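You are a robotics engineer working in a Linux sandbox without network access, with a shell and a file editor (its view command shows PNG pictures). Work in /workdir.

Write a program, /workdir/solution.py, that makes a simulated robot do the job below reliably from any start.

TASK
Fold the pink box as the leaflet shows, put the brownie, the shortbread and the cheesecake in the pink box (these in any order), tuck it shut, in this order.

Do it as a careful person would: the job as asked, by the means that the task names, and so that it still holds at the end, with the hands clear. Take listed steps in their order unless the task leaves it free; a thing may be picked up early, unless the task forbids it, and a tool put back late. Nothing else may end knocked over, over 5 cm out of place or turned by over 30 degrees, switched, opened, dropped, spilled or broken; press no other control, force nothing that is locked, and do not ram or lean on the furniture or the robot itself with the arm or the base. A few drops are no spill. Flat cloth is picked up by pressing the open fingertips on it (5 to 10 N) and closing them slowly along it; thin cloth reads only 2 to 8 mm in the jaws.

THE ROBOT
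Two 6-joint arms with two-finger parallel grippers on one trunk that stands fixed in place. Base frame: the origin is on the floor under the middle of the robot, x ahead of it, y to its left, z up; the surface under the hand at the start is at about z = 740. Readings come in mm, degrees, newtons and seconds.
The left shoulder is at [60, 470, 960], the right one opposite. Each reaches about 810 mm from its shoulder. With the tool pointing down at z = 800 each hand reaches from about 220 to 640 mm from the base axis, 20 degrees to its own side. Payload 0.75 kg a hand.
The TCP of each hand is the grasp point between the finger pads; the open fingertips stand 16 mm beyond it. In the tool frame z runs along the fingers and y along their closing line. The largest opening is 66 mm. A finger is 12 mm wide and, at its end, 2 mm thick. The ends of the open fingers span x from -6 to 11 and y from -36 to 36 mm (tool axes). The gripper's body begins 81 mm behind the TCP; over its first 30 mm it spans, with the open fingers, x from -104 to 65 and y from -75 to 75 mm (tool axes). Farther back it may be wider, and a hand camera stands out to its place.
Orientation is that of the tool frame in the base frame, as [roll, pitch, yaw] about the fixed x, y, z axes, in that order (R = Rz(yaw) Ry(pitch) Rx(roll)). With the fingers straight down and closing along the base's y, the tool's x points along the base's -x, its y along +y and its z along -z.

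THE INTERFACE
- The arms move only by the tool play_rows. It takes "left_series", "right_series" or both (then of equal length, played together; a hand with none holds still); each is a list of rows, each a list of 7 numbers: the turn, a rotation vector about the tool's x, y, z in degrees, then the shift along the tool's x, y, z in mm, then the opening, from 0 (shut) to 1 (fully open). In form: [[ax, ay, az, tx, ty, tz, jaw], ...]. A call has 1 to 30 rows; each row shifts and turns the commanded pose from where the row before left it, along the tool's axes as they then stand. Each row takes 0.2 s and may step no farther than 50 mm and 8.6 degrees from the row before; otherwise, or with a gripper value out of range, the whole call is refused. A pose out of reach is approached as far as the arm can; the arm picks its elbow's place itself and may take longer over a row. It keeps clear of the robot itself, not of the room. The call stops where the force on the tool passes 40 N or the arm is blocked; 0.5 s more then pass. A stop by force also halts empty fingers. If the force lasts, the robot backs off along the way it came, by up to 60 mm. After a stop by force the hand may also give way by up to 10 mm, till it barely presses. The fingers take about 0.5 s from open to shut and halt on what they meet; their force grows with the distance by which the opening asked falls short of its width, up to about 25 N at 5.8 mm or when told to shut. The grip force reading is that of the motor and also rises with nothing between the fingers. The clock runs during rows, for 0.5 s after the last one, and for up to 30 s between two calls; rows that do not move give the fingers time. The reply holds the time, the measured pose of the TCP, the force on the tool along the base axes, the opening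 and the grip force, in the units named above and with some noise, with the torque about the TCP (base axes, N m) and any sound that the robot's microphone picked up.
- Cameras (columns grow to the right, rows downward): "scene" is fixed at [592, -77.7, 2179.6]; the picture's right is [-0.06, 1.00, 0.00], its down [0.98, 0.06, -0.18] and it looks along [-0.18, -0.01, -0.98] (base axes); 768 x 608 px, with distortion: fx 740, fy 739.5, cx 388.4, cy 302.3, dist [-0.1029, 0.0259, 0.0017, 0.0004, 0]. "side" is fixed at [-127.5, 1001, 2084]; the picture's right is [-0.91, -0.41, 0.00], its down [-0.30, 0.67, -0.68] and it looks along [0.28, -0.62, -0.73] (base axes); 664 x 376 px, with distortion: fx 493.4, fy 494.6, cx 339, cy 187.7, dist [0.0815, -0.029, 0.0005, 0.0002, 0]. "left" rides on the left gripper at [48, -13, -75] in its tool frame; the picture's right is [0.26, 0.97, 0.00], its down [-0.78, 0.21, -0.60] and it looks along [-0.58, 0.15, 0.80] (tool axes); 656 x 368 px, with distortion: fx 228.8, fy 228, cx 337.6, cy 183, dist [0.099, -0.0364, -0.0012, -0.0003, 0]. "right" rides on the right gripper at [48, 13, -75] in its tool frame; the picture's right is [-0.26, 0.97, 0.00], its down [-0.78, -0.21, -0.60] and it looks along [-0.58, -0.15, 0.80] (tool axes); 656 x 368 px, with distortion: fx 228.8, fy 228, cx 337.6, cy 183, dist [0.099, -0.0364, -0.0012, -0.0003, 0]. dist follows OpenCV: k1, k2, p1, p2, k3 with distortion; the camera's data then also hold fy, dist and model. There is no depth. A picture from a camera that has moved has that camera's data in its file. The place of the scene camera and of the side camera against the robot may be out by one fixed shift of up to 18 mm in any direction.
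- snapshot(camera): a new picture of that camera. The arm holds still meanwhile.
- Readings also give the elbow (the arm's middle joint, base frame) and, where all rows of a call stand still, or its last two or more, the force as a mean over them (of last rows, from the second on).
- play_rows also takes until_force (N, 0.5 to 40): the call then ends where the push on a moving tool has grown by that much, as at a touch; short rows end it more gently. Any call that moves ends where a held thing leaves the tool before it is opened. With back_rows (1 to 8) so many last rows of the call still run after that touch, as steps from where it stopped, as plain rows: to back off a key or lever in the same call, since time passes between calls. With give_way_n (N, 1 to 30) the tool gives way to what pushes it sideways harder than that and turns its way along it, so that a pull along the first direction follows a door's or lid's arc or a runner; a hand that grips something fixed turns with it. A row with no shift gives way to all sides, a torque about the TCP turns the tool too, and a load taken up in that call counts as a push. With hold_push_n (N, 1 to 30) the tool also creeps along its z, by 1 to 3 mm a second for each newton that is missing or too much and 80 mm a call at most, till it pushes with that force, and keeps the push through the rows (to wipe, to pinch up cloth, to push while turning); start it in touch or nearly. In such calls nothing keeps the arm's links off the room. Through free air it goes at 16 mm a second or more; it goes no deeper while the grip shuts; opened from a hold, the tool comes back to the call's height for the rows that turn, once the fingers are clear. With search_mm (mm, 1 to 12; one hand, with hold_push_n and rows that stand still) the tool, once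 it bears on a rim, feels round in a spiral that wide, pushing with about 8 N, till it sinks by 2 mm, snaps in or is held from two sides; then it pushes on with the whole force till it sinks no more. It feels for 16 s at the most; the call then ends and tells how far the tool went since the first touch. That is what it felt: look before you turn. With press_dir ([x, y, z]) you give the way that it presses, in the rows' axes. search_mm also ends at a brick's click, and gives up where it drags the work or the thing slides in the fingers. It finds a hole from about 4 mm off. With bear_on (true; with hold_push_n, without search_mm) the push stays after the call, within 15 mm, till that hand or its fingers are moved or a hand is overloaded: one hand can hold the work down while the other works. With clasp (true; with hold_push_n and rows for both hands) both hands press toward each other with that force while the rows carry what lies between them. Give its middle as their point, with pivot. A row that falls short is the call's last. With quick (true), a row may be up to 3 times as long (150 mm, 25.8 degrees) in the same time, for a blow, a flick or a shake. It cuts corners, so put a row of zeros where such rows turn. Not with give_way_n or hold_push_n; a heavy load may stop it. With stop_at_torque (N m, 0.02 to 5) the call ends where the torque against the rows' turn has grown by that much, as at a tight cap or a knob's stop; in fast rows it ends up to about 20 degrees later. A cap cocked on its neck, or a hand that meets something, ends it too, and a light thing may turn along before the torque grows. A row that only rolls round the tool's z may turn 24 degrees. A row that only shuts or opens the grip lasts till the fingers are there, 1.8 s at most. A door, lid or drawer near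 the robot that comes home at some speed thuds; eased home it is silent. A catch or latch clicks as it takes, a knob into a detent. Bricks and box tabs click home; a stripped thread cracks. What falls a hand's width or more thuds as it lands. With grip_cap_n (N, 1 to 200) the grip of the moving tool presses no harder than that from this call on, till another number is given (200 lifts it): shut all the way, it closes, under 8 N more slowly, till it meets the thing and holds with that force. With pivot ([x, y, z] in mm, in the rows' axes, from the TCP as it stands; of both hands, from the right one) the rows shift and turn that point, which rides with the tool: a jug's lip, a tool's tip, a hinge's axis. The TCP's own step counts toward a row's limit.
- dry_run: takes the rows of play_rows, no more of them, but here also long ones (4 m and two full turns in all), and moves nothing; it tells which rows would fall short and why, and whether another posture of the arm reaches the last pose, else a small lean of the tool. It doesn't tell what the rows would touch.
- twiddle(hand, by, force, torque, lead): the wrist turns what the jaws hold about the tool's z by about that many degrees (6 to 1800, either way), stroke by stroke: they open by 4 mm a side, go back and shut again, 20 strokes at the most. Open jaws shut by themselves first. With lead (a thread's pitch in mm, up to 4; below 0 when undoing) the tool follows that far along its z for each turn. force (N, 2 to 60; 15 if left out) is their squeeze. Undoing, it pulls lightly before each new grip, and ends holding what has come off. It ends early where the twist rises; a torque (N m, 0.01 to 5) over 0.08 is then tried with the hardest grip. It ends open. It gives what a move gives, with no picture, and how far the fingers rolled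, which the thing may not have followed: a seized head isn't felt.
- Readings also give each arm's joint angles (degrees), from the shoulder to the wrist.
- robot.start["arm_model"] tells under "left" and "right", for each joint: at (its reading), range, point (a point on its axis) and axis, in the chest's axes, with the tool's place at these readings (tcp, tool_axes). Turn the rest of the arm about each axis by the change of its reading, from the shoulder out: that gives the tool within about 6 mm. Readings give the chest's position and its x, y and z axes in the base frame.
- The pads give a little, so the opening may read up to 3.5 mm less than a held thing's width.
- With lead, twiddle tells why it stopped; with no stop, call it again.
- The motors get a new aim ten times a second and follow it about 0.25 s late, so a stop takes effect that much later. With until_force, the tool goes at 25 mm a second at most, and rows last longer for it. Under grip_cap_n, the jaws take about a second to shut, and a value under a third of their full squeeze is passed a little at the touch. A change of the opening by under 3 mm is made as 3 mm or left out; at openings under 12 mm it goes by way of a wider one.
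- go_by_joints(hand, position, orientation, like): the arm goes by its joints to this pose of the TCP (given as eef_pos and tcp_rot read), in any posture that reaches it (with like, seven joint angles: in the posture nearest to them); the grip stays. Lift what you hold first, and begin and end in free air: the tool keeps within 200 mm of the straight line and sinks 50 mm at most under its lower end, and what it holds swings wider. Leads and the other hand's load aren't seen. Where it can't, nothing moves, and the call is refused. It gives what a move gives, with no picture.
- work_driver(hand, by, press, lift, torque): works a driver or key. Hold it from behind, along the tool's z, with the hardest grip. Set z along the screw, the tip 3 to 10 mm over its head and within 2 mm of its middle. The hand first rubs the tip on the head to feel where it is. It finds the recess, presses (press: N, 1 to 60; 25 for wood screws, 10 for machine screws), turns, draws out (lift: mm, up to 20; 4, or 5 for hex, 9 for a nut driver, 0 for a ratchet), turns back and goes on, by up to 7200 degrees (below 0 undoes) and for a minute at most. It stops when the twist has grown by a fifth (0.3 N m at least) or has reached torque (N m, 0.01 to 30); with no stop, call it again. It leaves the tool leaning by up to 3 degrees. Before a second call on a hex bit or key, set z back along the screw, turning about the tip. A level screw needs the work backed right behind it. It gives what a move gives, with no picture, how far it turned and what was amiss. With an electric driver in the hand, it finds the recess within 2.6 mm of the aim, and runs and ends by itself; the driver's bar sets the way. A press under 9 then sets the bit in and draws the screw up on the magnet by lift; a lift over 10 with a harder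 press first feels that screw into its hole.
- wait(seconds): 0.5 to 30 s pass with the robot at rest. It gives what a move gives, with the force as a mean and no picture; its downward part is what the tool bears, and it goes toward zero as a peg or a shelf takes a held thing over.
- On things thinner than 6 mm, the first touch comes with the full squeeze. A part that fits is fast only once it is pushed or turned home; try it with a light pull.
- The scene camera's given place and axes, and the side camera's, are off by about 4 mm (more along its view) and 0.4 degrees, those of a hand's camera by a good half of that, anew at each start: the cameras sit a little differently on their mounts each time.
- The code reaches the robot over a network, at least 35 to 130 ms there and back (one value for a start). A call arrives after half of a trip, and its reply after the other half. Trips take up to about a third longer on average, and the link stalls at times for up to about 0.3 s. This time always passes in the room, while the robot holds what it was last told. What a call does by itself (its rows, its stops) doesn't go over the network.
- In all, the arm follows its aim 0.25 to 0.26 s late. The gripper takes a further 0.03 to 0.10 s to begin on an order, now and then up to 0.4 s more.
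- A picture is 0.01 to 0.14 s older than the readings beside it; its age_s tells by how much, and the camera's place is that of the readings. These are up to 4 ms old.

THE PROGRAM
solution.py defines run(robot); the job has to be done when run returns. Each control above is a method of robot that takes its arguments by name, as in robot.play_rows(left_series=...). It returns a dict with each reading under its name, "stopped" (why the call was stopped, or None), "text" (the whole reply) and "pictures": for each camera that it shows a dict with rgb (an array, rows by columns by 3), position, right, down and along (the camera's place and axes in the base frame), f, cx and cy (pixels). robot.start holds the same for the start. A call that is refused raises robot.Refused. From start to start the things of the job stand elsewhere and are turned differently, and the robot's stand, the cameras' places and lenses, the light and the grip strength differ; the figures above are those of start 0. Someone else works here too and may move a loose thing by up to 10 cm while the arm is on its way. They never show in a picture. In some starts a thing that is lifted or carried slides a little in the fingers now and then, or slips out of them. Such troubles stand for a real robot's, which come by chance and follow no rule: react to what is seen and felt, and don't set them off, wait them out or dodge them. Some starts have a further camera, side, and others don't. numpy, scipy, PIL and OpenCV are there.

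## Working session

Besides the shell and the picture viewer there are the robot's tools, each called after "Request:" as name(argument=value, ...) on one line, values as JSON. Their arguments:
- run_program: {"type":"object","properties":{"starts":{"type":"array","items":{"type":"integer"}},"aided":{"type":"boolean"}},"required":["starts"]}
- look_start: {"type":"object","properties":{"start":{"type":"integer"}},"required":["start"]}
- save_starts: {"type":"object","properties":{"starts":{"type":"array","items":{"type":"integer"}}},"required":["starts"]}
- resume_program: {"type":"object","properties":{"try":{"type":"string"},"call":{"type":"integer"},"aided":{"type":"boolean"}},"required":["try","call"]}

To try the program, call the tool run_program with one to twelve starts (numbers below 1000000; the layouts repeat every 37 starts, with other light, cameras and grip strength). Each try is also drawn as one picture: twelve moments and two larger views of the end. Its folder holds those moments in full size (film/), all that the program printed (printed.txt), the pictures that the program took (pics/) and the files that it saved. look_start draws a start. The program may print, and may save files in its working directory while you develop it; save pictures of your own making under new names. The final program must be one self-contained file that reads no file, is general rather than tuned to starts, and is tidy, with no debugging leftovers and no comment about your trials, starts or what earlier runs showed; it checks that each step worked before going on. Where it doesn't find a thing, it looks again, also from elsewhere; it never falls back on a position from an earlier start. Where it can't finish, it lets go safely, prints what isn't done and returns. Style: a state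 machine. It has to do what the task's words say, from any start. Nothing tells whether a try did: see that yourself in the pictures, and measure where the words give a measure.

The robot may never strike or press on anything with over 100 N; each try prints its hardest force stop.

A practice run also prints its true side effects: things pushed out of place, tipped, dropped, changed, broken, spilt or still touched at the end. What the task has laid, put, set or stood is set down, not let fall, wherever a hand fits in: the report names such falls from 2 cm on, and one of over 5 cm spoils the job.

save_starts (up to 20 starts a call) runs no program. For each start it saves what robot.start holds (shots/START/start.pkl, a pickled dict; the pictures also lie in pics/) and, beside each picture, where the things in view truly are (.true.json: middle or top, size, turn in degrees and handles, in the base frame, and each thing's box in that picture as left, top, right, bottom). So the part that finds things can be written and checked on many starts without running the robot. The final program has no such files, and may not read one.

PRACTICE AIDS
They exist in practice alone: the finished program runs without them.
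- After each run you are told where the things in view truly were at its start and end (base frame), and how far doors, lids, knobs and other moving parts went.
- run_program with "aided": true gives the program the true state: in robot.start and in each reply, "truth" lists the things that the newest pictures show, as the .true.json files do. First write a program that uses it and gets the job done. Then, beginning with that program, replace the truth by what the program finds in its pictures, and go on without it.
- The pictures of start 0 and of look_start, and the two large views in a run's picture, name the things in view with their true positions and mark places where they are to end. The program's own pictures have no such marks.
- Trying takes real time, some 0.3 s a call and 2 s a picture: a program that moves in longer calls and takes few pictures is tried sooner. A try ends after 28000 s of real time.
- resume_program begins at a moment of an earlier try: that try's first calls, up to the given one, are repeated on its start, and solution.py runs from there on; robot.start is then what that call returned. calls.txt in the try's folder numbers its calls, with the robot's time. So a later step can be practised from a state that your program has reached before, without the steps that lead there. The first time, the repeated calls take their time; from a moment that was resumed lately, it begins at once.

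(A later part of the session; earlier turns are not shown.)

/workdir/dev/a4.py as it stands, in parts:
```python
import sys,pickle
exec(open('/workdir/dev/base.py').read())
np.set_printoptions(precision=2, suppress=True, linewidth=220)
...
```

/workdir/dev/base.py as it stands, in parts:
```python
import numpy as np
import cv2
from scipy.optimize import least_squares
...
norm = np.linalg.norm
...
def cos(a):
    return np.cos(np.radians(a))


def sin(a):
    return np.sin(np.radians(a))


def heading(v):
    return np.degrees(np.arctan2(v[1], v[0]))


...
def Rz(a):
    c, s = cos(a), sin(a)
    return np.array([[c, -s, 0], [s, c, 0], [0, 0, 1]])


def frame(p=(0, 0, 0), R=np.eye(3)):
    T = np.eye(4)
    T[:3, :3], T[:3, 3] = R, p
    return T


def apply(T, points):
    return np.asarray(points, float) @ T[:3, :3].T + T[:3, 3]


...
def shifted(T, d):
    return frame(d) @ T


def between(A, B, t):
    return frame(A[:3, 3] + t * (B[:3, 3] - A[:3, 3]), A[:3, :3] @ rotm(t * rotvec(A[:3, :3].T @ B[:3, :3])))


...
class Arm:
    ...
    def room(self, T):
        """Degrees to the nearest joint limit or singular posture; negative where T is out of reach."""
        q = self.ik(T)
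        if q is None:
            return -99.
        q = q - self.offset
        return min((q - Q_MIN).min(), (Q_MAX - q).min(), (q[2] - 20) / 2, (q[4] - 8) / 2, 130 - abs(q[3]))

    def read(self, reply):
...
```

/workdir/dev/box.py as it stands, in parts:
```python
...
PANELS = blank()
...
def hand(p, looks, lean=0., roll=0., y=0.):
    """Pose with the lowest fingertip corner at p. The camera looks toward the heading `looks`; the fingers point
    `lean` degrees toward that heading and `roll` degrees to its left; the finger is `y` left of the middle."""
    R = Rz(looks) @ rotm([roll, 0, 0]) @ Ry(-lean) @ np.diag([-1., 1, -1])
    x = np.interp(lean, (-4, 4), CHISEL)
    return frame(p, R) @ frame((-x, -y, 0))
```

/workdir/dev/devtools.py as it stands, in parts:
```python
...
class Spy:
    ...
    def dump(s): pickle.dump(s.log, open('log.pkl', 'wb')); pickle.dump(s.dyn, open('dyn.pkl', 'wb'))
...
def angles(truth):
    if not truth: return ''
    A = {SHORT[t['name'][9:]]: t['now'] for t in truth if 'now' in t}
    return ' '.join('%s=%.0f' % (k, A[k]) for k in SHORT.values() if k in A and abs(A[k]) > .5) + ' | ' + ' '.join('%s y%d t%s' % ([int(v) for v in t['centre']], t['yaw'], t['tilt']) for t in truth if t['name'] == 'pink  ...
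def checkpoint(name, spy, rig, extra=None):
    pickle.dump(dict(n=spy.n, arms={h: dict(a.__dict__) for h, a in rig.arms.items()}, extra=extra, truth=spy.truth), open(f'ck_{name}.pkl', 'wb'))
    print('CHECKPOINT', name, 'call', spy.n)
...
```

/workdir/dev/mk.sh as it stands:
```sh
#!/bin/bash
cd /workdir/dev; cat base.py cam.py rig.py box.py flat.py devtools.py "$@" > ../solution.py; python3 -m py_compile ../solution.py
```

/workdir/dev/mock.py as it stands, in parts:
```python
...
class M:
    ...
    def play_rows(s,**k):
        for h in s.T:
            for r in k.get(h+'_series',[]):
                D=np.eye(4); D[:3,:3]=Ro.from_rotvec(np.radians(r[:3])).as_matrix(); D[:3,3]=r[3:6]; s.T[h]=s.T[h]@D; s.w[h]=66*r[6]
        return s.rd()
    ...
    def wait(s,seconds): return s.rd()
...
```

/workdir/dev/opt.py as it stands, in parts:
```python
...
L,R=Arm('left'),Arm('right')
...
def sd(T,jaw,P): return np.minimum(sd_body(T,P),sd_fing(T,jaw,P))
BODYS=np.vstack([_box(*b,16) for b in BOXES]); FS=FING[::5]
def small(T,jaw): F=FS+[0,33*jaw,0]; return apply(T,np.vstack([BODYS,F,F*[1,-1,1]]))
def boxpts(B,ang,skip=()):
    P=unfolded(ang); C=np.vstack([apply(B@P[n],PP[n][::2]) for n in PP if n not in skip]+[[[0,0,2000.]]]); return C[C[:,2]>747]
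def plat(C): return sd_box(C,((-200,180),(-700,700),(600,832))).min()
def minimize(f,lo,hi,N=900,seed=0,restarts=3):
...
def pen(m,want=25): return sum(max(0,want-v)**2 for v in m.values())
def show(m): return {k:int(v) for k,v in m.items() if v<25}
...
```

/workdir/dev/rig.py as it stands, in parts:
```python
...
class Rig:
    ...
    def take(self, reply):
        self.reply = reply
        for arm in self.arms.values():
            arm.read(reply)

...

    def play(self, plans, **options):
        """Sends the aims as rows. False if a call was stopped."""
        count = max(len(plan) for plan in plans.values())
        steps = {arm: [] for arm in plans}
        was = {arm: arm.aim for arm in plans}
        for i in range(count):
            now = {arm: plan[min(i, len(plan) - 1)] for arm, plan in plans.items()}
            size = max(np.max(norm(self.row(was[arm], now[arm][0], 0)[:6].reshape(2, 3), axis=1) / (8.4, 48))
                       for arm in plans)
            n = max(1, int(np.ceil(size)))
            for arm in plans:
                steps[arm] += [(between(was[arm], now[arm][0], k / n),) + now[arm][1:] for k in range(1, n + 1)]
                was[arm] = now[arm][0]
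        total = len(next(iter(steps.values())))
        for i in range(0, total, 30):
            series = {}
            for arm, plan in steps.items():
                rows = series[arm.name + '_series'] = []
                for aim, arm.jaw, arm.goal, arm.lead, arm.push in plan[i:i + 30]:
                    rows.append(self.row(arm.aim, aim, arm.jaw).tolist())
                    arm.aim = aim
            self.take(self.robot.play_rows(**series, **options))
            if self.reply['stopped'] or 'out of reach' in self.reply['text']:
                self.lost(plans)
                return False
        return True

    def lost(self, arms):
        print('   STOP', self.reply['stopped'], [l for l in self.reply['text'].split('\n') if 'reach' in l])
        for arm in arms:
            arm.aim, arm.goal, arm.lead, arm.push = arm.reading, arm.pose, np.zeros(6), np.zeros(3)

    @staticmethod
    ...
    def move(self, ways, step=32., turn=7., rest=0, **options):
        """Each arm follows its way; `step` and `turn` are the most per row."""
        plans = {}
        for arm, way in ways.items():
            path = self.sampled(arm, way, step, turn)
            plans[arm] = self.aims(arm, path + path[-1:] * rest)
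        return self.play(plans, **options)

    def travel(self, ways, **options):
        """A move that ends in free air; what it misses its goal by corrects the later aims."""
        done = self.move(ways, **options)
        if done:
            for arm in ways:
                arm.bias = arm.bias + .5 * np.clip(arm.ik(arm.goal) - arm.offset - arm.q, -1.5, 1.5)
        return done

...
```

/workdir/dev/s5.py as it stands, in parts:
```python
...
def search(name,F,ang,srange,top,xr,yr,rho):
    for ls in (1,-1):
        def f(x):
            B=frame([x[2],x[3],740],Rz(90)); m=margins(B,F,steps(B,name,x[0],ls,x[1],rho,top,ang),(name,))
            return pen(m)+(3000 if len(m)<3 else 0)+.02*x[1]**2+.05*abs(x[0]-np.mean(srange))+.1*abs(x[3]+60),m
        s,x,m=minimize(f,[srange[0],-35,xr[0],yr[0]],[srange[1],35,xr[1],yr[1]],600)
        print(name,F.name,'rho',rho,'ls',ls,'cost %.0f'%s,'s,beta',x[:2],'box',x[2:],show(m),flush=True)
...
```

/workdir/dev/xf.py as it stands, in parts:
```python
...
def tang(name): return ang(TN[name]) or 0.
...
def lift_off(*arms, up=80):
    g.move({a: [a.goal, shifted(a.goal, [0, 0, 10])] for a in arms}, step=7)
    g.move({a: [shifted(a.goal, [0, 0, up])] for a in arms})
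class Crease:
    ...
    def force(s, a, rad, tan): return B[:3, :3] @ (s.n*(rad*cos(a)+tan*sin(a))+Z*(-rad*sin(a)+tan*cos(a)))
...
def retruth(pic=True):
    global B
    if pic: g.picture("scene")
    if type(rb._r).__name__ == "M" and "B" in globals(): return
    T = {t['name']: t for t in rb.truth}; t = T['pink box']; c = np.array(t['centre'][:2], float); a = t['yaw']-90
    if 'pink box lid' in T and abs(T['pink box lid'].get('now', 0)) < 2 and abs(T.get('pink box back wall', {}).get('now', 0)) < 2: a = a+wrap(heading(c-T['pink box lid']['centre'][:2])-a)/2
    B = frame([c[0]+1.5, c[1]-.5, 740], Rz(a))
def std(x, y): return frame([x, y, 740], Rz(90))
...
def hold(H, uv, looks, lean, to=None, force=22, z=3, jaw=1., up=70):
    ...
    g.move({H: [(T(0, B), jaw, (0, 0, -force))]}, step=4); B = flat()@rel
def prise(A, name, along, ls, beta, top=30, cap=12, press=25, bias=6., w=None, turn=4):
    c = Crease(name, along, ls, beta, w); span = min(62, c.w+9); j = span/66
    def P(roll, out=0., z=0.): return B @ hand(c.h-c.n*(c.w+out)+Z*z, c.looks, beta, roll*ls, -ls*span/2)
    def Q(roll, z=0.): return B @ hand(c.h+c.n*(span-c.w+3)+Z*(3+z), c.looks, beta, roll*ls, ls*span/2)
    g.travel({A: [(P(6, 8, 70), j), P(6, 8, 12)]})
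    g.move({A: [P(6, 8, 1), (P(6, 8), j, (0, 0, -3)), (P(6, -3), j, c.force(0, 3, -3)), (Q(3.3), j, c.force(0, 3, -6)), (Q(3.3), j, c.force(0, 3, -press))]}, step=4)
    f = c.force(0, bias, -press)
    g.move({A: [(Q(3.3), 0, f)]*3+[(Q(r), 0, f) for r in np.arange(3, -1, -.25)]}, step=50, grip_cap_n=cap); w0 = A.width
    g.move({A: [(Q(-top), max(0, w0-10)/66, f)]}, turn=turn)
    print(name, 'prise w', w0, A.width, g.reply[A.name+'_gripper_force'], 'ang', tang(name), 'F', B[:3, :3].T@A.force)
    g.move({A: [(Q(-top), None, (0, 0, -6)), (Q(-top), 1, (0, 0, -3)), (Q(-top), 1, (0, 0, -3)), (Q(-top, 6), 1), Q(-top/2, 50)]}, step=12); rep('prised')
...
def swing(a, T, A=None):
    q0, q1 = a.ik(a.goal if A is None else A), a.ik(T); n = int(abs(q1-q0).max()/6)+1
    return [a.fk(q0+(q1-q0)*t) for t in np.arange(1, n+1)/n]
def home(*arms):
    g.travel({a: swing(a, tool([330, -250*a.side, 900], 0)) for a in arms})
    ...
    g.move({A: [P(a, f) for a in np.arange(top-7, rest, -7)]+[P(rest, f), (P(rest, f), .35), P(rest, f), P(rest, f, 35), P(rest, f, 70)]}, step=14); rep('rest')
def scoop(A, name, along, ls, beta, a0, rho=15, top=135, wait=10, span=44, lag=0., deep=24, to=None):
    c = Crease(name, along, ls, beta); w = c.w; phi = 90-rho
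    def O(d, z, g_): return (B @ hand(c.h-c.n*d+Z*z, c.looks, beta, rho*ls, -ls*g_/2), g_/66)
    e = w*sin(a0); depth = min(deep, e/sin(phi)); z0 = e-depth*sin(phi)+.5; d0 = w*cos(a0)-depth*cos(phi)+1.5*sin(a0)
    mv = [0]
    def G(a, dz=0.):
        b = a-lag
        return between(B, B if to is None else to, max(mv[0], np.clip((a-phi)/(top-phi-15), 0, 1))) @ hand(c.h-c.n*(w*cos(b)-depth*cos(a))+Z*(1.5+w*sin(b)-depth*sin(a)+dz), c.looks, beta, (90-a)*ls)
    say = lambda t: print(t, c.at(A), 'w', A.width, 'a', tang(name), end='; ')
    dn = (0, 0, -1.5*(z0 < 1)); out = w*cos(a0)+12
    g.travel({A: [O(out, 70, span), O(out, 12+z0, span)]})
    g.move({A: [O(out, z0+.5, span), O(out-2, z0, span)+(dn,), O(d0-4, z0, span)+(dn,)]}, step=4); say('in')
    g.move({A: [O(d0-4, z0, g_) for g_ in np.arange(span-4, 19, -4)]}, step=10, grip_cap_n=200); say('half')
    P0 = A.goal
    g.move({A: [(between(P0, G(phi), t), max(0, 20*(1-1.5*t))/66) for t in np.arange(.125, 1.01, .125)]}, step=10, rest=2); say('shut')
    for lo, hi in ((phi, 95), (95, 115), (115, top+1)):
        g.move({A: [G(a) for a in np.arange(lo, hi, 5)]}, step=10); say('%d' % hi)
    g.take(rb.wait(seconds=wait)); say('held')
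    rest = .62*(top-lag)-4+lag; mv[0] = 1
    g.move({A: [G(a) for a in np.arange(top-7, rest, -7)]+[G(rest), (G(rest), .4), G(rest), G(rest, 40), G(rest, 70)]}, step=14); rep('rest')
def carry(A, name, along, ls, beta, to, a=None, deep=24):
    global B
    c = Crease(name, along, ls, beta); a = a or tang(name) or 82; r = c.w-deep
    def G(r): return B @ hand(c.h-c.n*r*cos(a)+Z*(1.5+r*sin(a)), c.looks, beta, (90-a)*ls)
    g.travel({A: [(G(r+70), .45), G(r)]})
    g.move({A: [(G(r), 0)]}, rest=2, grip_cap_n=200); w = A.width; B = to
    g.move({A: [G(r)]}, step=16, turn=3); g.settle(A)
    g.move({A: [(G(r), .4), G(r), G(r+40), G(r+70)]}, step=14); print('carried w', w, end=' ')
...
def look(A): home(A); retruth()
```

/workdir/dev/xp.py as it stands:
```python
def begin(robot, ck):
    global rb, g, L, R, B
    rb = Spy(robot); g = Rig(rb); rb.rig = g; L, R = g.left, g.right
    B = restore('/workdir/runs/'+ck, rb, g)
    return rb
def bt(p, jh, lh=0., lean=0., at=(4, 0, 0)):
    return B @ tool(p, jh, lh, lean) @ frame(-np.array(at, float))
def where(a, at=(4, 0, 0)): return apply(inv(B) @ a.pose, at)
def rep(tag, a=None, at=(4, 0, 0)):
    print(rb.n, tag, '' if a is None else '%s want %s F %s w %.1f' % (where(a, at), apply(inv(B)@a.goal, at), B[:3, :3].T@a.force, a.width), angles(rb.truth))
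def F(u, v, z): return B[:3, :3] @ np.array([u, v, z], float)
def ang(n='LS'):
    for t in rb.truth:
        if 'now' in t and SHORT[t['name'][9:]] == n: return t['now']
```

```bash
cd /workdir; python3 - <<'EOF'
s=open('dev/xf.py').read()
a=s.index('def scoop('); b=s.index('def carry(')
s=s[:a]+'''def scoop(A, name, along, ls, beta, a0, rho=15, top=135, wait=10, span=44, lag=0., deep=24, to=None, fw=None, flat=None):
    c = Crease(name, along, ls, beta); w = c.w if name != 'inner' else 48.9; phi = 90-rho; mv = [0]
    E = lambda a: np.array([cos(a), sin(a)])
    def edge(a):
        if fw is None: return w*E(a)+(0, 1.5)
        f = np.interp(a, (a0, top-lag), fw) if not mv[0] else fw[1]*min(1, a/(top-lag)); return 51.1*E(f)+6.7*E((a+f)/2)+w*E(a)+(-57.8, 1.5)
    Bt = lambda a: between(B, B if to is None else to, max(mv[0], np.clip((a-phi)/(top-phi-15), 0, 1)))
    def H(p, a, y=0., B_=None): return (B if B_ is None else B_) @ hand(c.h-c.n*p[0]+Z*p[1], c.looks, beta, (90-a)*ls, -ls*y)
    def O(d, z, g_): return (H((d, z), phi, g_/2), g_/66)
    e = edge(a0)+1.5*E(a0-90); depth = min(deep, e[1]/sin(phi)); d0, z0 = e-depth*E(phi)+(0, .5)
    def G(a, dz=0.): return H(edge(a-lag)-depth*E(a)+(0, dz), a, 0, Bt(a))
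    say = lambda t: print(t, 'w', A.width, 'a', tang(name) if fw is None else [tang(n) for n in ('front', 'rim', 'inner')], end='; ')
    dn = (0, 0, -1.5*(z0 < 1)); out = e[0]+12
    g.travel({A: [(T, span/66) for T in swing(A, O(out, e[1]+35, span)[0])]+[O(out, 12+z0, span)]})
    g.move({A: [O(out, z0+.5, span), O(out-2, z0, span)+(dn,), O(d0-4, z0, span)+(dn,)]}, step=4); say('in')
    g.move({A: [O(d0-4, z0, g_) for g_ in np.arange(span-4, 19, -4)]}, step=10, grip_cap_n=200)
    P0 = A.goal
    g.move({A: [(between(P0, G(phi), t), max(0, 20*(1-1.5*t))/66) for t in np.arange(.125, 1.01, .125)]}, step=10, rest=2); say('shut')
    g.move({A: [G(a) for a in np.arange(phi, top, 5)]+[G(top)]}, step=10); say('top'); mv[0] = 1
    if flat:
        r = w-depth; Be = Bt(top)
        def Pz(a, f, g_, push=0.): return (H(r*E(a)+1.5*E(a-90)+(0, 1.5), f, g_/2, Be), g_/66, (0, 0, -push))
        g.move({A: [Pz(top, f, 6+1.25*depth*sin(top-f)*1.2, 5) for f in np.arange(top, 89, -4)]}, step=10); say('open')
        g.move({A: [Pz(a, 90, 36, 7) for a in np.arange(top, flat+1, 5)]}, step=10); say('flat')
        g.take(rb.wait(seconds=wait)); say('held')
        g.move({A: [Pz(a, 90, 40) for a in np.arange(flat, 85, -10)]+[H((2, 75), 90, 20, Be)]}, step=14); rep('rest'); return
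    g.take(rb.wait(seconds=wait)); say('held')
    rest = .62*(top-lag)-4+lag-(8 if fw else 0)
    g.move({A: [G(a) for a in np.arange(top-7, rest, -7)]+[G(rest), (G(rest), .4), G(rest), G(rest, 30), G(rest, 50)]}, step=14); rep('rest')
'''+s[b:]
open('dev/xf.py','w').write(s)
EOF
cat > dev/f7.py <<'EOF'
def run(robot):
    global B
    begin(robot, '038_start23/ck_a.pkl')
    retruth()
    carry(R, 'near side', 0, -1, 0, std(360, -270)); look(R); rep('carried')
    prise(R, 'inner', 0, -1, 0, w=48.9, top=26); look(R)
    S = lambda: tang('front')+tang('rim')+tang('inner')
    scoop(R, 'inner', 0, -1, 0, max(S(), 10), lag=18, top=135, fw=(tang('front'), 45)); look(R)
    scoop(R, 'inner', 0, -1, 0, max(S(), 55), rho=12, top=140, fw=(tang('front'), 10)); look(R)
    carry(R, 'near side', 0, -1, 0, std(385, -90)); look(R); rep('carried')
    checkpoint('a', rb, g, B); rb.dump()
EOF
dev/mk.sh xp.py xf.py f7.py && python3 dev/mock.py
```

```text
mock ok
```

Request:
resume_program(try="038_start23", call=170, aided=true)

```text
start 23: the program ran to its end; ended at 514 s after 44 calls; force stops 0; side effects: none; picture: runs/039_start23/film.png
truly, at the start (base frame, mm): pink box middle [396.0, -62.0, 741.0], turned 178.0 degrees; brownie middle [436.0, 206.0, 751.0], turned -148.0 degrees; pink box inside top [396.0, -64.0, 743.0], turned 178.0 degrees; shortbread middle [308.0, 267.0, 749.0], turned -5.0 degrees; cheesecake middle [529.0, 270.0, 751.0], turned 179.0 degrees; pink box right side middle [279.0, -57.0, 741.0], turned to 0.0 degrees (shut 90.0, open 0.0); pink box front wall middle [401.0, 60.0, 741.0], turned to -0.0 degrees (shut 90.0, open 0.0); pink box back wall middle [391.0, -184.0, 741.0], turned to -0.0 degrees (shut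 90.0, open 0.0); pink box right front ear middle [284.0, 65.0, 741.0], turned to -0.0 degrees (shut 90.0, open 0.0); pink box right back ear middle [274.0, -179.0, 741.0], turned to 0.0 degrees (shut 90.0, open 0.0); pink box wall top middle [402.0, 89.0, 741.0], turned to -0.0 degrees (shut 90.0, open 0.0); pink box left side middle [513.0, -67.0, 741.0], turned to 0.0 degrees (shut 90.0, open 0.0); pink box inner wall middle [404.0, 117.0, 741.0], turned to 0.0 degrees (shut 90.0, open 0.0); pink box left front ear middle [518.0, 55.0, 741.0], turned to -0.0 degrees (shut 90.0, open 0.0); pink box left back ear middle [508.0, -189.0, 741.0], turned to 0.0 degrees (shut 90.0, open 0.0); pink box lid middle [386.0, -301.0, 741.0], turned to 0.0 degrees (shut 90.0, open 0.0)
truly, at the end (base frame, mm): pink box middle [382.0, -91.0, 742.0], turned -180.0 degrees; brownie middle [436.0, 206.0, 751.0], turned -148.0 degrees; pink box inside top [382.0, -93.0, 743.0], turned -180.0 degrees; shortbread middle [308.0, 267.0, 749.0], turned -5.0 degrees; cheesecake middle [529.0, 270.0, 751.0], turned 179.0 degrees; pink box right back ear middle [314.0, -190.0, 771.0], turned to 78.3 degrees (shut 90.0, open 0.0); pink box back wall middle [383.0, -213.0, 742.0], turned to -0.0 degrees (shut 90.0, open 0.0); pink box right lid wing middle [277.0, -335.0, 742.0], turned to 0.6 degrees (shut 90.0, open 0.0); pink box left back ear middle [451.0, -191.0, 771.0], turned to 74.3 degrees (shut 90.0, open 0.0); pink box lid middle [384.0, -330.0, 741.0], turned to 0.0 degrees (shut 90.0, open 0.0); pink box right side middle [286.0, -92.0, 767.0], turned to 80.5 degrees (shut 90.0, open 0.0); pink box inner wall middle [380.0, 88.0, 745.0], turned to 3.5 degrees (shut 90.0,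 open 0.0); pink box left lid wing middle [491.0, -333.0, 742.0], turned to 0.6 degrees (shut 90.0, open 0.0); pink box left side middle [477.0, -90.0, 767.0], turned to 80.4 degrees (shut 90.0, open 0.0); pink box wall top middle [380.0, 60.0, 742.0], turned to 2.9 degrees (shut 90.0, open 0.0); pink box lid flap middle [385.0, -443.0, 742.0], turned to 0.0 degrees (shut 90.0, open 0.0)
truly, parts that move: pink box right side turns from 90 (shut) to 0 (open) degrees: 0 at the start, 0 to 82.2 on the way, 80.5 at the end; pink box front wall turns from 90 (shut) to 0 (open) degrees: -0 at the start, -0.2 to 0.8 on the way, 0.5 at the end; pink box back wall turns from 90 (shut) to 0 (open) degrees: -0 at the start, -1.1 to 0.4 on the way, -0 at the end; pink box right front ear turns from 90 (shut) to 0 (open) degrees: -0 at the start, -0.9 to 134 on the way, 78.5 at the end; pink box right back ear turns from 90 (shut) to 0 (open) degrees: 0 at the start, -0.8 to 134.7 on the way, 78.3 at the end; pink box wall top turns from 90 (shut) to 0 (open) degrees: -0 at the start, -0 to 16.3 on the way, 2.9 at the end; pink box left side turns from 90 (shut) to 0 (open) degrees: 0 at the start, 0 to 81.2 on the way, 80.4 at the end; pink box inner wall turns from 90 (shut) to 0 (open) degrees: 0 at the start, 0 to 16.7 on the way, 3.5 at the end
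carried w 1.8 180 carried  LS=80 RS=81 lb=74 lf=80 rb=78 rf=79 | [358, -265, 741] y-179 t0
inner prise w 57.6 56.2 9.5 ang 16.7 F [ 8.8 -3.3 27. ]
185 prised  WT=1 IW=1 LS=80 RS=81 lb=74 lf=80 rb=78 rf=79 | [358, -273, 742] y-178 t0
in w 44.5 a [0.0, 1.1, 1.4]; shut w 0.0 a [0.7, 2.9, 3.5]; top w 0.0 a [0.7, 2.9, 3.5]; held w 0.0 a [0.7, 2.9, 3.5]; 194 rest  FW=1 WT=3 IW=4 LS=80 RS=81 lb=74 lf=80 rb=78 rf=78 | [359, -287, 742] y-178 t0
in w 44.0 a [0.7, 2.9, 3.5]; shut w 0.0 a [0.7, 2.9, 3.5]; top w 0.0 a [0.7, 2.9, 3.5]; held w 0.0 a [0.7, 2.9, 3.5]; 203 rest  FW=1 WT=3 IW=4 LS=80 RS=81 lb=74 lf=80 rb=78 rf=78 | [359, -287, 742] y-178 t0
carried w 1.9 214 carried  WT=3 IW=4 LS=80 RS=80 lb=74 rb=78 LW=1 RW=1 | [382, -91, 742] y-180 t0
CHECKPOINT a call 214
```

```bash
cd /workdir; python3 - <<'EOF'
s=open('dev/xf.py').read()
s=s.replace("w=None, turn=4):\n    c = Crease(name, along, ls, beta, w); span = min(62, c.w+9)","w=None, turn=4, inside=9, wait=0):\n    c = Crease(name, along, ls, beta, w); span = min(62, c.w+inside)")
s=s.replace("""    g.move({A: [(Q(-top), max(0, w0-10)/66, f)]}, turn=turn)
""","""    for t in np.arange(top, 15, -8)[::-1]:
        g.move({A: [(Q(-t), max(0, w0-10)/66, f)]}, turn=turn); print('%d: w %.1f %s F %s' % (t, A.width, tang(name), (B[:3, :3].T@A.force).round()), end='; ')
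    if wait: g.take(rb.wait(seconds=wait))
""")
open('dev/xf.py','w').write(s)
EOF
cat > dev/f7.py <<'EOF'
def run(robot):
    global B
    begin(robot, '038_start23/ck_a.pkl')
    retruth()
    carry(R, 'near side', 0, -1, 0, std(360, -250)); look(R); rep('carried')
    checkpoint('c', rb, g, B)
    prise(R, 'inner', 0, -1, 0, w=48.9, top=48, wait=5); look(R)
    S = lambda: tang('front')+tang('rim')+tang('inner')
    scoop(R, 'inner', 0, -1, 0, S(), lag=18, top=135, fw=(tang('front'), 45)); look(R)
    if S() > 40: scoop(R, 'inner', 0, -1, 0, S(), rho=12, top=140, fw=(tang('front'), 10)); look(R)
    carry(R, 'near side', 0, -1, 0, std(385, -90)); look(R); rep('carried')
    checkpoint('a', rb, g, B); rb.dump()
EOF
dev/mk.sh xp.py xf.py f7.py && python3 dev/mock.py
```

```text
mock ok
```

Request:
resume_program(try="038_start23", call=170, aided=true)

```text
start 23: the program ran to its end; ended at 524 s after 47 calls; force stops 0; side effects: none; picture: runs/040_start23/film.png
truly, at the start (base frame, mm): pink box middle [396.0, -62.0, 741.0], turned 178.0 degrees; brownie middle [436.0, 206.0, 751.0], turned -148.0 degrees; pink box inside top [396.0, -64.0, 743.0], turned 178.0 degrees; shortbread middle [308.0, 267.0, 749.0], turned -5.0 degrees; cheesecake middle [529.0, 270.0, 751.0], turned 179.0 degrees; pink box right side middle [279.0, -57.0, 741.0], turned to 0.0 degrees (shut 90.0, open 0.0); pink box front wall middle [401.0, 60.0, 741.0], turned to -0.0 degrees (shut 90.0, open 0.0); pink box back wall middle [391.0, -184.0, 741.0], turned to -0.0 degrees (shut 90.0, open 0.0); pink box right front ear middle [284.0, 65.0, 741.0], turned to -0.0 degrees (shut 90.0, open 0.0); pink box right back ear middle [274.0, -179.0, 741.0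], turned to 0.0 degrees (shut 90.0, open 0.0); pink box wall top middle [402.0, 89.0, 741.0], turned to -0.0 degrees (shut 90.0, open 0.0); pink box left side middle [513.0, -67.0, 741.0], turned to 0.0 degrees (shut 90.0, open 0.0); pink box inner wall middle [404.0, 117.0, 741.0], turned to 0.0 degrees (shut 90.0, open 0.0); pink box left front ear middle [518.0, 55.0, 741.0], turned to -0.0 degrees (shut 90.0, open 0.0); pink box left back ear middle [508.0, -189.0, 741.0], turned to 0.0 degrees (shut 90.0, open 0.0); pink box lid middle [386.0, -301.0, 741.0], turned to 0.0 degrees (shut 90.0, open 0.0)
truly, at the end (base frame, mm): pink box middle [382.0, -90.0, 742.0], turned 180.0 degrees; brownie middle [436.0, 206.0, 751.0], turned -148.0 degrees; pink box inside top [382.0, -92.0, 743.0], turned 180.0 degrees; shortbread middle [308.0, 267.0, 749.0], turned -5.0 degrees; cheesecake middle [529.0, 270.0, 751.0], turned 179.0 degrees; pink box right back ear middle [313.0, -189.0, 772.0], turned to 78.1 degrees (shut 90.0, open 0.0); pink box back wall middle [381.0, -213.0, 742.0], turned to -0.1 degrees (shut 90.0, open 0.0); pink box lid middle [381.0, -330.0, 741.0], turned to 0.1 degrees (shut 90.0, open 0.0); pink box left back ear middle [450.0, -192.0, 771.0], turned to 74.2 degrees (shut 90.0, open 0.0); pink box right lid wing middle [274.0, -333.0, 742.0], turned to 0.6 degrees (shut 90.0, open 0.0); pink box right side middle [286.0, -90.0, 767.0], turned to 80.0 degrees (shut 90.0, open 0.0); pink box inner wall middle [383.0, 71.0, 766.0], turned to 73.0 degrees (shut 90.0, open 0.0); pink box left lid wing middle [488.0, -334.0, 742.0], turned to 0.9 degrees (shut 90.0, open 0.0); pink box lid flap middle [380.0, -442.0, 742.0], turned to 0.0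 degrees (shut 90.0, open 0.0); pink box left side middle [478.0, -91.0, 767.0], turned to 80.3 degrees (shut 90.0, open 0.0); pink box wall top middle [383.0, 61.0, 742.0], turned to 1.3 degrees (shut 90.0, open 0.0)
truly, parts that move: pink box right side turns from 90 (shut) to 0 (open) degrees: 0 at the start, 0 to 81.1 on the way, 80 at the end; pink box front wall turns from 90 (shut) to 0 (open) degrees: -0 at the start, -0.2 to 10.7 on the way, 0.4 at the end; pink box back wall turns from 90 (shut) to 0 (open) degrees: -0 at the start, -0.7 to 4.6 on the way, -0.1 at the end; pink box right front ear turns from 90 (shut) to 0 (open) degrees: -0 at the start, -0 to 78.6 on the way, 78.3 at the end; pink box right back ear turns from 90 (shut) to 0 (open) degrees: 0 at the start, 0 to 78.3 on the way, 78.1 at the end; pink box wall top turns from 90 (shut) to 0 (open) degrees: -0 at the start, -0 to 14.7 on the way, 1.3 at the end; pink box left side turns from 90 (shut) to 0 (open) degrees: 0 at the start, 0 to 80.4 on the way, 80.3 at the end; pink box inner wall turns from 90 (shut) to 0 (open) degrees: 0 at the start, 0 to 123.8 on the way, 73 at the end
carried w 1.8 180 carried  LS=80 RS=81 lb=74 lf=80 rb=78 rf=79 | [359, -245, 741] y-179 t0
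CHECKPOINT c call 180
16: w 57.0 10.8 F [12. -6. 23.]; 24: w 56.3 15.7 F [11. -6. 25.]; 32: w 55.5 25.0 F [10. -4. 24.]; 40: w 50.4 34.3 F [ 8. -4. 18.]; 48: w 49.8 43.1 F [ 7. -4. 18.]; inner prise w 57.8 49.6 4.4 ang 46.1 F [ 9.1 -4.9 18.3]
190 prised  WT=1 IW=22 LS=80 RS=81 lb=74 lf=80 rb=78 rf=78 | [358, -256, 742] y-178 t0
in w 43.8 a [-0.1, 1.2, 22.3];    !! 195 ['stopped in row 6 (right hand): the held thing left the tool; the commanded pose is now the measured one']
   STOP stopped in row 6 (right hand): the held thing left the tool; the commanded pose is now the measured one []
shut w 1.9 a [5.1, 11.7, 57.1]; top w 1.9 a [10.7, 12.0, 104.1]; held w 1.9 a [10.1, 10.7, 106.6]; 199 rest  FW=1 WT=1 IW=62 LS=80 RS=81 lb=74 lf=80 rb=78 rf=78 | [358, -252, 742] y-178 t0
in w 43.8 a [0.9, 1.4, 62.1]; shut w 1.8 a [0.7, 2.3, 74.4]; top w 1.9 a [7.4, 8.6, 123.3]; held w 1.9 a [7.4, 8.6, 123.8]; 208 rest  FW=1 WT=1 IW=73 LS=80 RS=80 lb=74 lf=80 rb=78 rf=78 | [356, -254, 741] y-178 t0
carried w 1.8 217 carried  WT=1 IW=73 LS=80 RS=80 lb=74 rb=78 LW=1 RW=1 | [382, -90, 742] y180 t0
CHECKPOINT a call 217
```

```bash
cd /workdir; python3 - <<'EOF'
s=open('dev/rig.py').read()
a=s.index('    def play(self'); b=s.index('    def lost(')
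s=s[:a]+'''    def play(self, plans, **options):
        """Sends the aims as rows. False if a call was stopped by force."""
        count = max(len(plan) for plan in plans.values())
        todo = [{arm: plan[min(i, len(plan) - 1)] for arm, plan in plans.items()} for i in range(count)]
        while todo:
            series, reached = {arm.name + '_series': [] for arm in plans}, []
            while len(reached) < 30 and len(todo) > (reached[-1] if reached else 0):
                i = reached[-1] if reached else 0
                size = max(np.max(norm(self.row(arm.aim, todo[i][arm][0], 0)[:6].reshape(2, 3), axis=1) / (8.4, 48))
                           for arm in plans)
                n = max(1, int(np.ceil(size)))
                for arm in plans:
                    aim, arm.jaw, arm.goal, arm.lead, arm.push = todo[i][arm]
                    aim = between(arm.aim, aim, 1 / n)
                    series[arm.name + '_series'].append(self.row(arm.aim, aim, arm.jaw).tolist())
                    arm.aim = aim
                reached.append(i + (n == 1))
            self.take(self.robot.play_rows(**series, **options))
            stopped = self.reply['stopped']
            if stopped and 'left the tool' in stopped and not options.get('laden'):
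                row = re.search(r'row (\\d+)', stopped)
                for arm in plans:
                    arm.aim = arm.reading
                todo = todo[min(reached[int(row.group(1)) - 1] if row else reached[-1], len(todo) - 1):]
            elif stopped or 'out of reach' in self.reply['text']:
                self.lost(plans)
                return False
            else:
                todo = todo[reached[-1]:]
        return True

'''+s[b:]
open('dev/rig.py','w').write(s)
s=open('dev/base.py').read()
s=s.replace("import numpy as np\n","import re\n\nimport numpy as np\n",1)
open('dev/base.py','w').write(s)
EOF
cat > dev/f7.py <<'EOF'
def run(robot):
    global B
    begin(robot, '040_start23/ck_c.pkl')
    retruth()
    prise(R, 'inner', 0, -1, 0, w=48.9, top=44, wait=3); look(R)
    S = lambda: tang('front')+tang('rim')+tang('inner')
    scoop(R, 'inner', 0, -1, 0, max(S(), 10), lag=5, top=135, fw=(0, 6), flat=180); look(R)
    carry(R, 'near side', 0, -1, 0, std(385, -90)); look(R); rep('carried')
    checkpoint('a', rb, g, B); rb.dump()
EOF
python3 - <<'EOF'
s=open('/workdir/dev/xf.py').read()
s=s.replace("def Pz(a, f, g_, push=0.): return (H(r*E(a)+1.5*E(a-90)+(0, 1.5), f, g_/2, Be), g_/66, (0, 0, -push))","def Pz(a, f, g_, push=0.): return (H(edge(a)-depth*E(a)+1.5*E(a-90)+(0, max(0, a-165)/5), f, g_/2, Be), g_/66, (0, 0, -push))")
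s=s.replace("fw[1]*min(1, a/(top-lag))","fw[1]*np.interp(a, (0, top-lag, 170), (0, 1, 0))")
open('/workdir/dev/xf.py','w').write(s)
EOF
dev/mk.sh xp.py xf.py f7.py && python3 dev/mock.py
```

```text
mock ok
```

Request:
resume_program(try="040_start23", call=180, aided=true)

```text
start 23: the program ran to its end; ended at 499 s after 32 calls; force stops 0; side effects: none; picture: runs/041_start23/film.png
truly, at the start (base frame, mm): pink box middle [396.0, -62.0, 741.0], turned 178.0 degrees; brownie middle [436.0, 206.0, 751.0], turned -148.0 degrees; pink box inside top [396.0, -64.0, 743.0], turned 178.0 degrees; shortbread middle [308.0, 267.0, 749.0], turned -5.0 degrees; cheesecake middle [529.0, 270.0, 751.0], turned 179.0 degrees; pink box right side middle [279.0, -57.0, 741.0], turned to 0.0 degrees (shut 90.0, open 0.0); pink box front wall middle [401.0, 60.0, 741.0], turned to -0.0 degrees (shut 90.0, open 0.0); pink box back wall middle [391.0, -184.0, 741.0], turned to -0.0 degrees (shut 90.0, open 0.0); pink box right front ear middle [284.0, 65.0, 741.0], turned to -0.0 degrees (shut 90.0, open 0.0); pink box right back ear middle [274.0, -179.0, 741.0], turned to 0.0 degrees (shut 90.0, open 0.0); pink box wall top middle [402.0, 89.0, 741.0], turned to -0.0 degrees (shut 90.0, open 0.0); pink box left side middle [513.0, -67.0, 741.0], turned to 0.0 degrees (shut 90.0, open 0.0); pink box inner wall middle [404.0, 117.0, 741.0], turned to 0.0 degrees (shut 90.0, open 0.0); pink box left front ear middle [518.0, 55.0, 741.0], turned to -0.0 degrees (shut 90.0, open 0.0); pink box left back ear middle [508.0, -189.0, 741.0], turned to 0.0 degrees (shut 90.0, open 0.0); pink box lid middle [386.0, -301.0, 741.0], turned to 0.0 degrees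 (shut 90.0, open 0.0)
truly, at the end (base frame, mm): pink box middle [385.0, -91.0, 741.0], turned -180.0 degrees; brownie middle [436.0, 206.0, 751.0], turned -148.0 degrees; pink box inside top [385.0, -93.0, 743.0], turned -180.0 degrees; shortbread middle [308.0, 267.0, 749.0], turned -5.0 degrees; cheesecake middle [529.0, 270.0, 751.0], turned 179.0 degrees; pink box right back ear middle [317.0, -190.0, 771.0], turned to 78.1 degrees (shut 90.0, open 0.0); pink box back wall middle [385.0, -213.0, 742.0], turned to 0.0 degrees (shut 90.0, open 0.0); pink box right lid wing middle [279.0, -334.0, 742.0], turned to 0.6 degrees (shut 90.0, open 0.0); pink box lid middle [386.0, -330.0, 742.0], turned to -0.0 degrees (shut 90.0, open 0.0); pink box left back ear middle [454.0, -192.0, 771.0], turned to 74.2 degrees (shut 90.0, open 0.0); pink box right side middle [289.0, -92.0, 767.0], turned to 80.2 degrees (shut 90.0, open 0.0); pink box inner wall middle [384.0, 77.0, 763.0], turned to 54.6 degrees (shut 90.0, open 0.0); pink box left lid wing middle [493.0, -333.0, 742.0], turned to 0.6 degrees (shut 90.0, open 0.0); pink box lid flap middle [386.0, -443.0, 742.0], turned to 0.0 degrees (shut 90.0, open 0.0); pink box left side middle [480.0, -91.0, 767.0], turned to 80.4 degrees (shut 90.0, open 0.0); pink box wall top middle [384.0, 60.0, 742.0], turned to 3.1 degrees (shut 90.0, open 0.0)
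truly, parts that move: pink box right side turns from 90 (shut) to 0 (open) degrees: 0 at the start, 0 to 81.1 on the way, 80.2 at the end; pink box front wall turns from 90 (shut) to 0 (open) degrees: -0 at the start, -0.3 to 8.8 on the way, 0.2 at the end; pink box back wall turns from 90 (shut) to 0 (open) degrees: -0 at the start, -0.4 to 0.6 on the way, 0 at the end; pink box right front ear turns from 90 (shut) to 0 (open) degrees: -0 at the start, -0 to 78.6 on the way, 78.4 at the end; pink box right back ear turns from 90 (shut) to 0 (open) degrees: 0 at the start, 0 to 78.3 on the way, 78.1 at the end; pink box wall top turns from 90 (shut) to 0 (open) degrees: -0 at the start, -0 to 15 on the way, 3.1 at the end; pink box left side turns from 90 (shut) to 0 (open) degrees: 0 at the start, 0 to 80.4 on the way, 80.4 at the end; pink box inner wall turns from 90 (shut) to 0 (open) degrees: 0 at the start, 0 to 110.9 on the way, 54.6 at the end
20: w 56.6 13.1 F [11. -5. 24.]; 28: w 55.8 20.3 F [12. -5. 22.]; 36: w 54.2 29.5 F [ 9. -4. 22.]; 44: w 49.9 36.6 F [ 7. -4. 19.]; inner prise w 57.6 49.4 7.1 ang 39.4 F [ 7.9 -2.6 17.1]
190 prised  IW=17 LS=80 RS=81 lb=74 lf=80 rb=78 rf=78 | [360, -255, 742] y-178 t0
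in w 44.3 a [-0.3, 0.4, 17.1]; shut w 1.9 a [2.9, 13.8, 56.9]; top w 1.9 a [8.8, 13.5, 110.9]; open w 21.9 a [0.0, 3.2, 56.6]; flat w 35.8 a [0.0, 3.1, 54.7]; held w 36.0 a [0.0, 3.1, 54.7]; 201 rest  WT=3 IW=55 LS=80 RS=81 lb=74 lf=80 rb=78 rf=78 | [360, -321, 741] y-178 t0
carried w 1.9 212 carried  WT=3 IW=55 LS=80 RS=80 lb=74 rb=78 LW=1 RW=1 | [385, -91, 741] y-180 t0
CHECKPOINT a call 212
```

```bash
cd /workdir; cat >> dev/xf.py <<'EOF'
E2 = lambda a: np.array([cos(a), sin(a)])
def sect(p, roll, y=0., v=0., beta=0., ls=-1):
    """Hand across the front; p = (u, z) of the finger that is y toward +u from the middle; roll > 0 leans the hand's top toward +u."""
    return B @ hand([p[0], v, p[1]], 180-90*ls, beta, roll*ls, -ls*y)
def fsay(t, A): print(t, where(A, (4, 0, 0))[[0, 2]], 'w', A.width, 'F', (B[:3, :3].T@A.force).round(), [tang(n) for n in ('front', 'rim', 'inner')], angles(rb.truth).split('|')[1], end=';\n')
def lift_front(A, top=50, beta=12, depth=22, abs_top=102):
    f0, t0 = tang('front'), tang('rim')+tang('inner')
    def G(f, a, up=0.): return sect(np.array([96.6, 1.5])+57.8*E2(f)+(48.9-depth+up)*E2(a), 90-a, beta=beta)
    g.travel({A: [(T, .45) for T in swing(A, G(f0, f0+t0, 60))]+[G(f0, f0+t0, 25)]})
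    g.move({A: [G(f0, f0+t0), (G(f0, f0+t0), 0)]}, step=10, rest=2, grip_cap_n=200); fsay('grip', A)
    aa = lambda f: np.interp(f, (f0, top), (f0+t0, abs_top))
    g.move({A: [(G(f, aa(f)), 0, F(-3*sin(f), 0, 3*cos(f))) for f in np.arange(f0, top+1, 5)]}, step=10); fsay('lifted', A)
    g.take(rb.wait(seconds=4)); fr = .62*top-8
    g.move({A: [G(fr, fr+t0), (G(fr, fr+t0), .4), G(fr, fr+t0), G(fr, fr+t0, 45)]}, step=10); fsay('rest', A)
def lock_front(A, beta=12, rho=38):
    f0 = tang('front') or 20
    def Bp(f, r=46): return np.array([96.6, 1.5])+r*E2(f)+1.5*E2(f-90)
    def S(b, roll, g_, f=None): return (sect(b, roll, g_/2, beta=beta), g_/66, f)
    out = np.array([96.6+58*cos(f0)+12, max(1, 58*sin(f0)-16)])
    g.travel({A: [(T, 1.) for T in swing(A, S(out+(15, 75), rho, 66)[0])]+[S(out+(15, 30), rho, 66)]})
    g.move({A: [S(out+(6, 0), rho, 66), S(Bp(f0-8), rho, 66)]}, step=8); fsay('under', A)
    for lo, hi in ((f0-3, 60), (60, 93)):
        g.move({A: [S(Bp(f), rho, 66, F(-3*sin(f), 0, 3*cos(f))) for f in np.arange(lo, hi, 4)]}, step=8); fsay('up', A)
    def both(psi, r=38):
        a = np.array([96.6, 59])+r*E2(180+psi); b = np.array([97.5, min(47.5, a[1])]); d = b-a
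        return S(b, heading([d[0], -d[1]]), norm(d), F(-3, 0, -3*(psi > -20)))
    g.move({A: [both(-26)]*3}, step=8); fsay('over', A)
    for lo, hi in ((-22, 20), (22, 45), (45, 66)):
        g.move({A: [both(p) for p in np.arange(lo, hi, 4)]}, step=8); fsay('down', A)
    g.move({A: [(sect((93.5, 20), 0, beta=beta), 0)]}, step=3, rest=6); fsay('shut', A)
    g.take(rb.wait(seconds=3)); fsay('held', A)
    g.move({A: [(A.goal, .4), A.goal, sect((93.5, 90), 0, beta=beta)]}, step=10); fsay('free', A)
EOF
cat > dev/f8.py <<'EOF'
def run(robot):
    global B
    begin(robot, '040_start23/ck_a.pkl')
    retruth()
    hold(R, (-28, 0), -15, 32, force=16, jaw=.5, up=80); rep('held')
    lift_front(L); retruth()
    checkpoint('l', rb, g, B)
    lock_front(L)
    home(L); lift_off(R); look(R); rep('end')
    checkpoint('a', rb, g, B); rb.dump()
EOF
dev/mk.sh xp.py xf.py f8.py && python3 dev/mock.py
cat > /tmp/c1.py <<'EOF'
exec(open('/workdir/dev/opt.py').read())
B=frame([382,-90,740],Rz(90)); A={'far side':80,'near side':80,**{n:78 for n in PANELS if 'ear' in n}}
for u,lk,ln in ((-28,-15,32),(-35,-10,30),(-20,-15,38),(-40,-30,25)):
  TH=B@hand([u,0,3],lk,ln); print(u,lk,ln,R.room(TH),sd(TH,.5,boxpts(B,A)).min(),[sd(TH,.5,small(B@hand([uu,0,z],270,12,-ro,0),j)).min().round() for uu,z,ro,j in ((80,46,0,.55),(93,20,0,.1),(125,60,-12,0))])
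EOF
python3 /tmp/c1.py
```

```text
mock ok

-28 -15 32 5.552283203396232 -1.8757919298151364 [np.float64(-11.0), np.float64(4.0), np.float64(6.0)]
-35 -10 30 7.3910506907245175 4.37930155160052 [np.float64(-11.0), np.float64(3.0), np.float64(9.0)]
-20 -15 38 6.456990331824905 -10.179935900493831 [np.float64(-6.0), np.float64(11.0), np.float64(12.0)]
-40 -30 25 3.191708945850851 0.7193473648273994 [np.float64(-10.0), np.float64(-5.0), np.float64(3.0)]
```

```bash
cd /workdir; cat > dev/s7.py <<'EOF'
exec(open('/workdir/dev/opt.py').read())
import sys
A={'far side':80,'near side':80,**{n:78 for n in PANELS if 'ear' in n}}
def steps(B,v,beta,ls):
    S=lambda u,z,ro,g: (B@hand([u,v,z],180-90*ls,beta,ro*ls,-ls*g/2),g/66)
    return [S(160,30,17,0),S(128,72,-12,0),S(170,3,38,66),S(97,48,38,66),S(97,46,0,36),S(97,22,0,10),S(97,90,0,20)]
for ls in (-1,1):
  for ymax in (-130,-90):
    def f(x):
        u,v,lk,ln,j,lv,beta,bx=x; B=frame([bx,ymax,740],Rz(90)); TH=B@hand([u,v,3],lk,ln); j=j/10; st=steps(B,lv,beta,ls)
        m={'roomH':min(R.room(TH),R.room(shifted(TH,[0,0,60])))*3,'roomF':min(L.room(T) for T,_ in st)*3}
        if min(m.values())>0:
            CH=small(TH,j); m['Hbox']=sd(TH,j,boxpts(B,A)).min()+5; m['Htab']=apply(TH,BODYS)[:,2].min()-740; m['plat']=min(plat(CH),*[plat(small(T,k)) for T,k in st]); m['hh']=min(sd(TH,j,small(T,k)).min() for T,k in st)-5
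        return pen(m)+(3000 if len(m)<3 else 0)+.02*beta**2+2*max(0,-u-10)+.5*abs(v-lv)+(10-j*10)*3,m
    s,x,m=minimize(f,[-60,-65,-90,0,3,-30,-25,340],[20,65,40,43,10,55,25,420],2400,restarts=4)
    print(ls,ymax,'cost %.0f'%s,'u v lk ln j | lv beta bx',x,show(m),flush=True)
EOF
python3 dev/s7.py
```

```text
-1 -130 cost 139 u v lk ln j | lv beta bx [-39. -30.  -6.  24.   5.  55.   1. 387.] {'roomF': 24, 'Hbox': 20, 'hh': 22}
-1 -90 cost 142 u v lk ln j | lv beta bx [-42. -30.  -3.  21.   5.  55.   4. 417.] {'roomF': 24, 'Hbox': 21, 'hh': 22}
1 -130 cost 148 u v lk ln j | lv beta bx [-36. -36. -15.  24.   3.  55.   1. 372.] {'roomH': 24, 'roomF': 24, 'Hbox': 20, 'hh': 22}
1 -90 cost 151 u v lk ln j | lv beta bx [-38. -24. -15.  26.   3.  54.  -5. 420.] {'roomF': 21, 'Hbox': 21, 'hh': 21}
```

```bash
cd /workdir; sed -i 's/def sect(p, roll, y=0., v=0., beta=0., ls=-1)/def sect(p, roll, y=0., v=55., beta=0., ls=-1)/; s/def lift_front(A, top=50, beta=12,/def lift_front(A, top=50, beta=2,/; s/def lock_front(A, beta=12,/def lock_front(A, beta=2,/' dev/xf.py; sed -i 's/hold(R, (-28, 0), -15, 32, force=16, jaw=.5, up=80)/hold(R, (-39, -30), -6, 24, force=20, jaw=.5, up=80)/' dev/f8.py; dev/mk.sh xp.py xf.py f8.py && python3 dev/mock.py
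```

```text
mock ok
```

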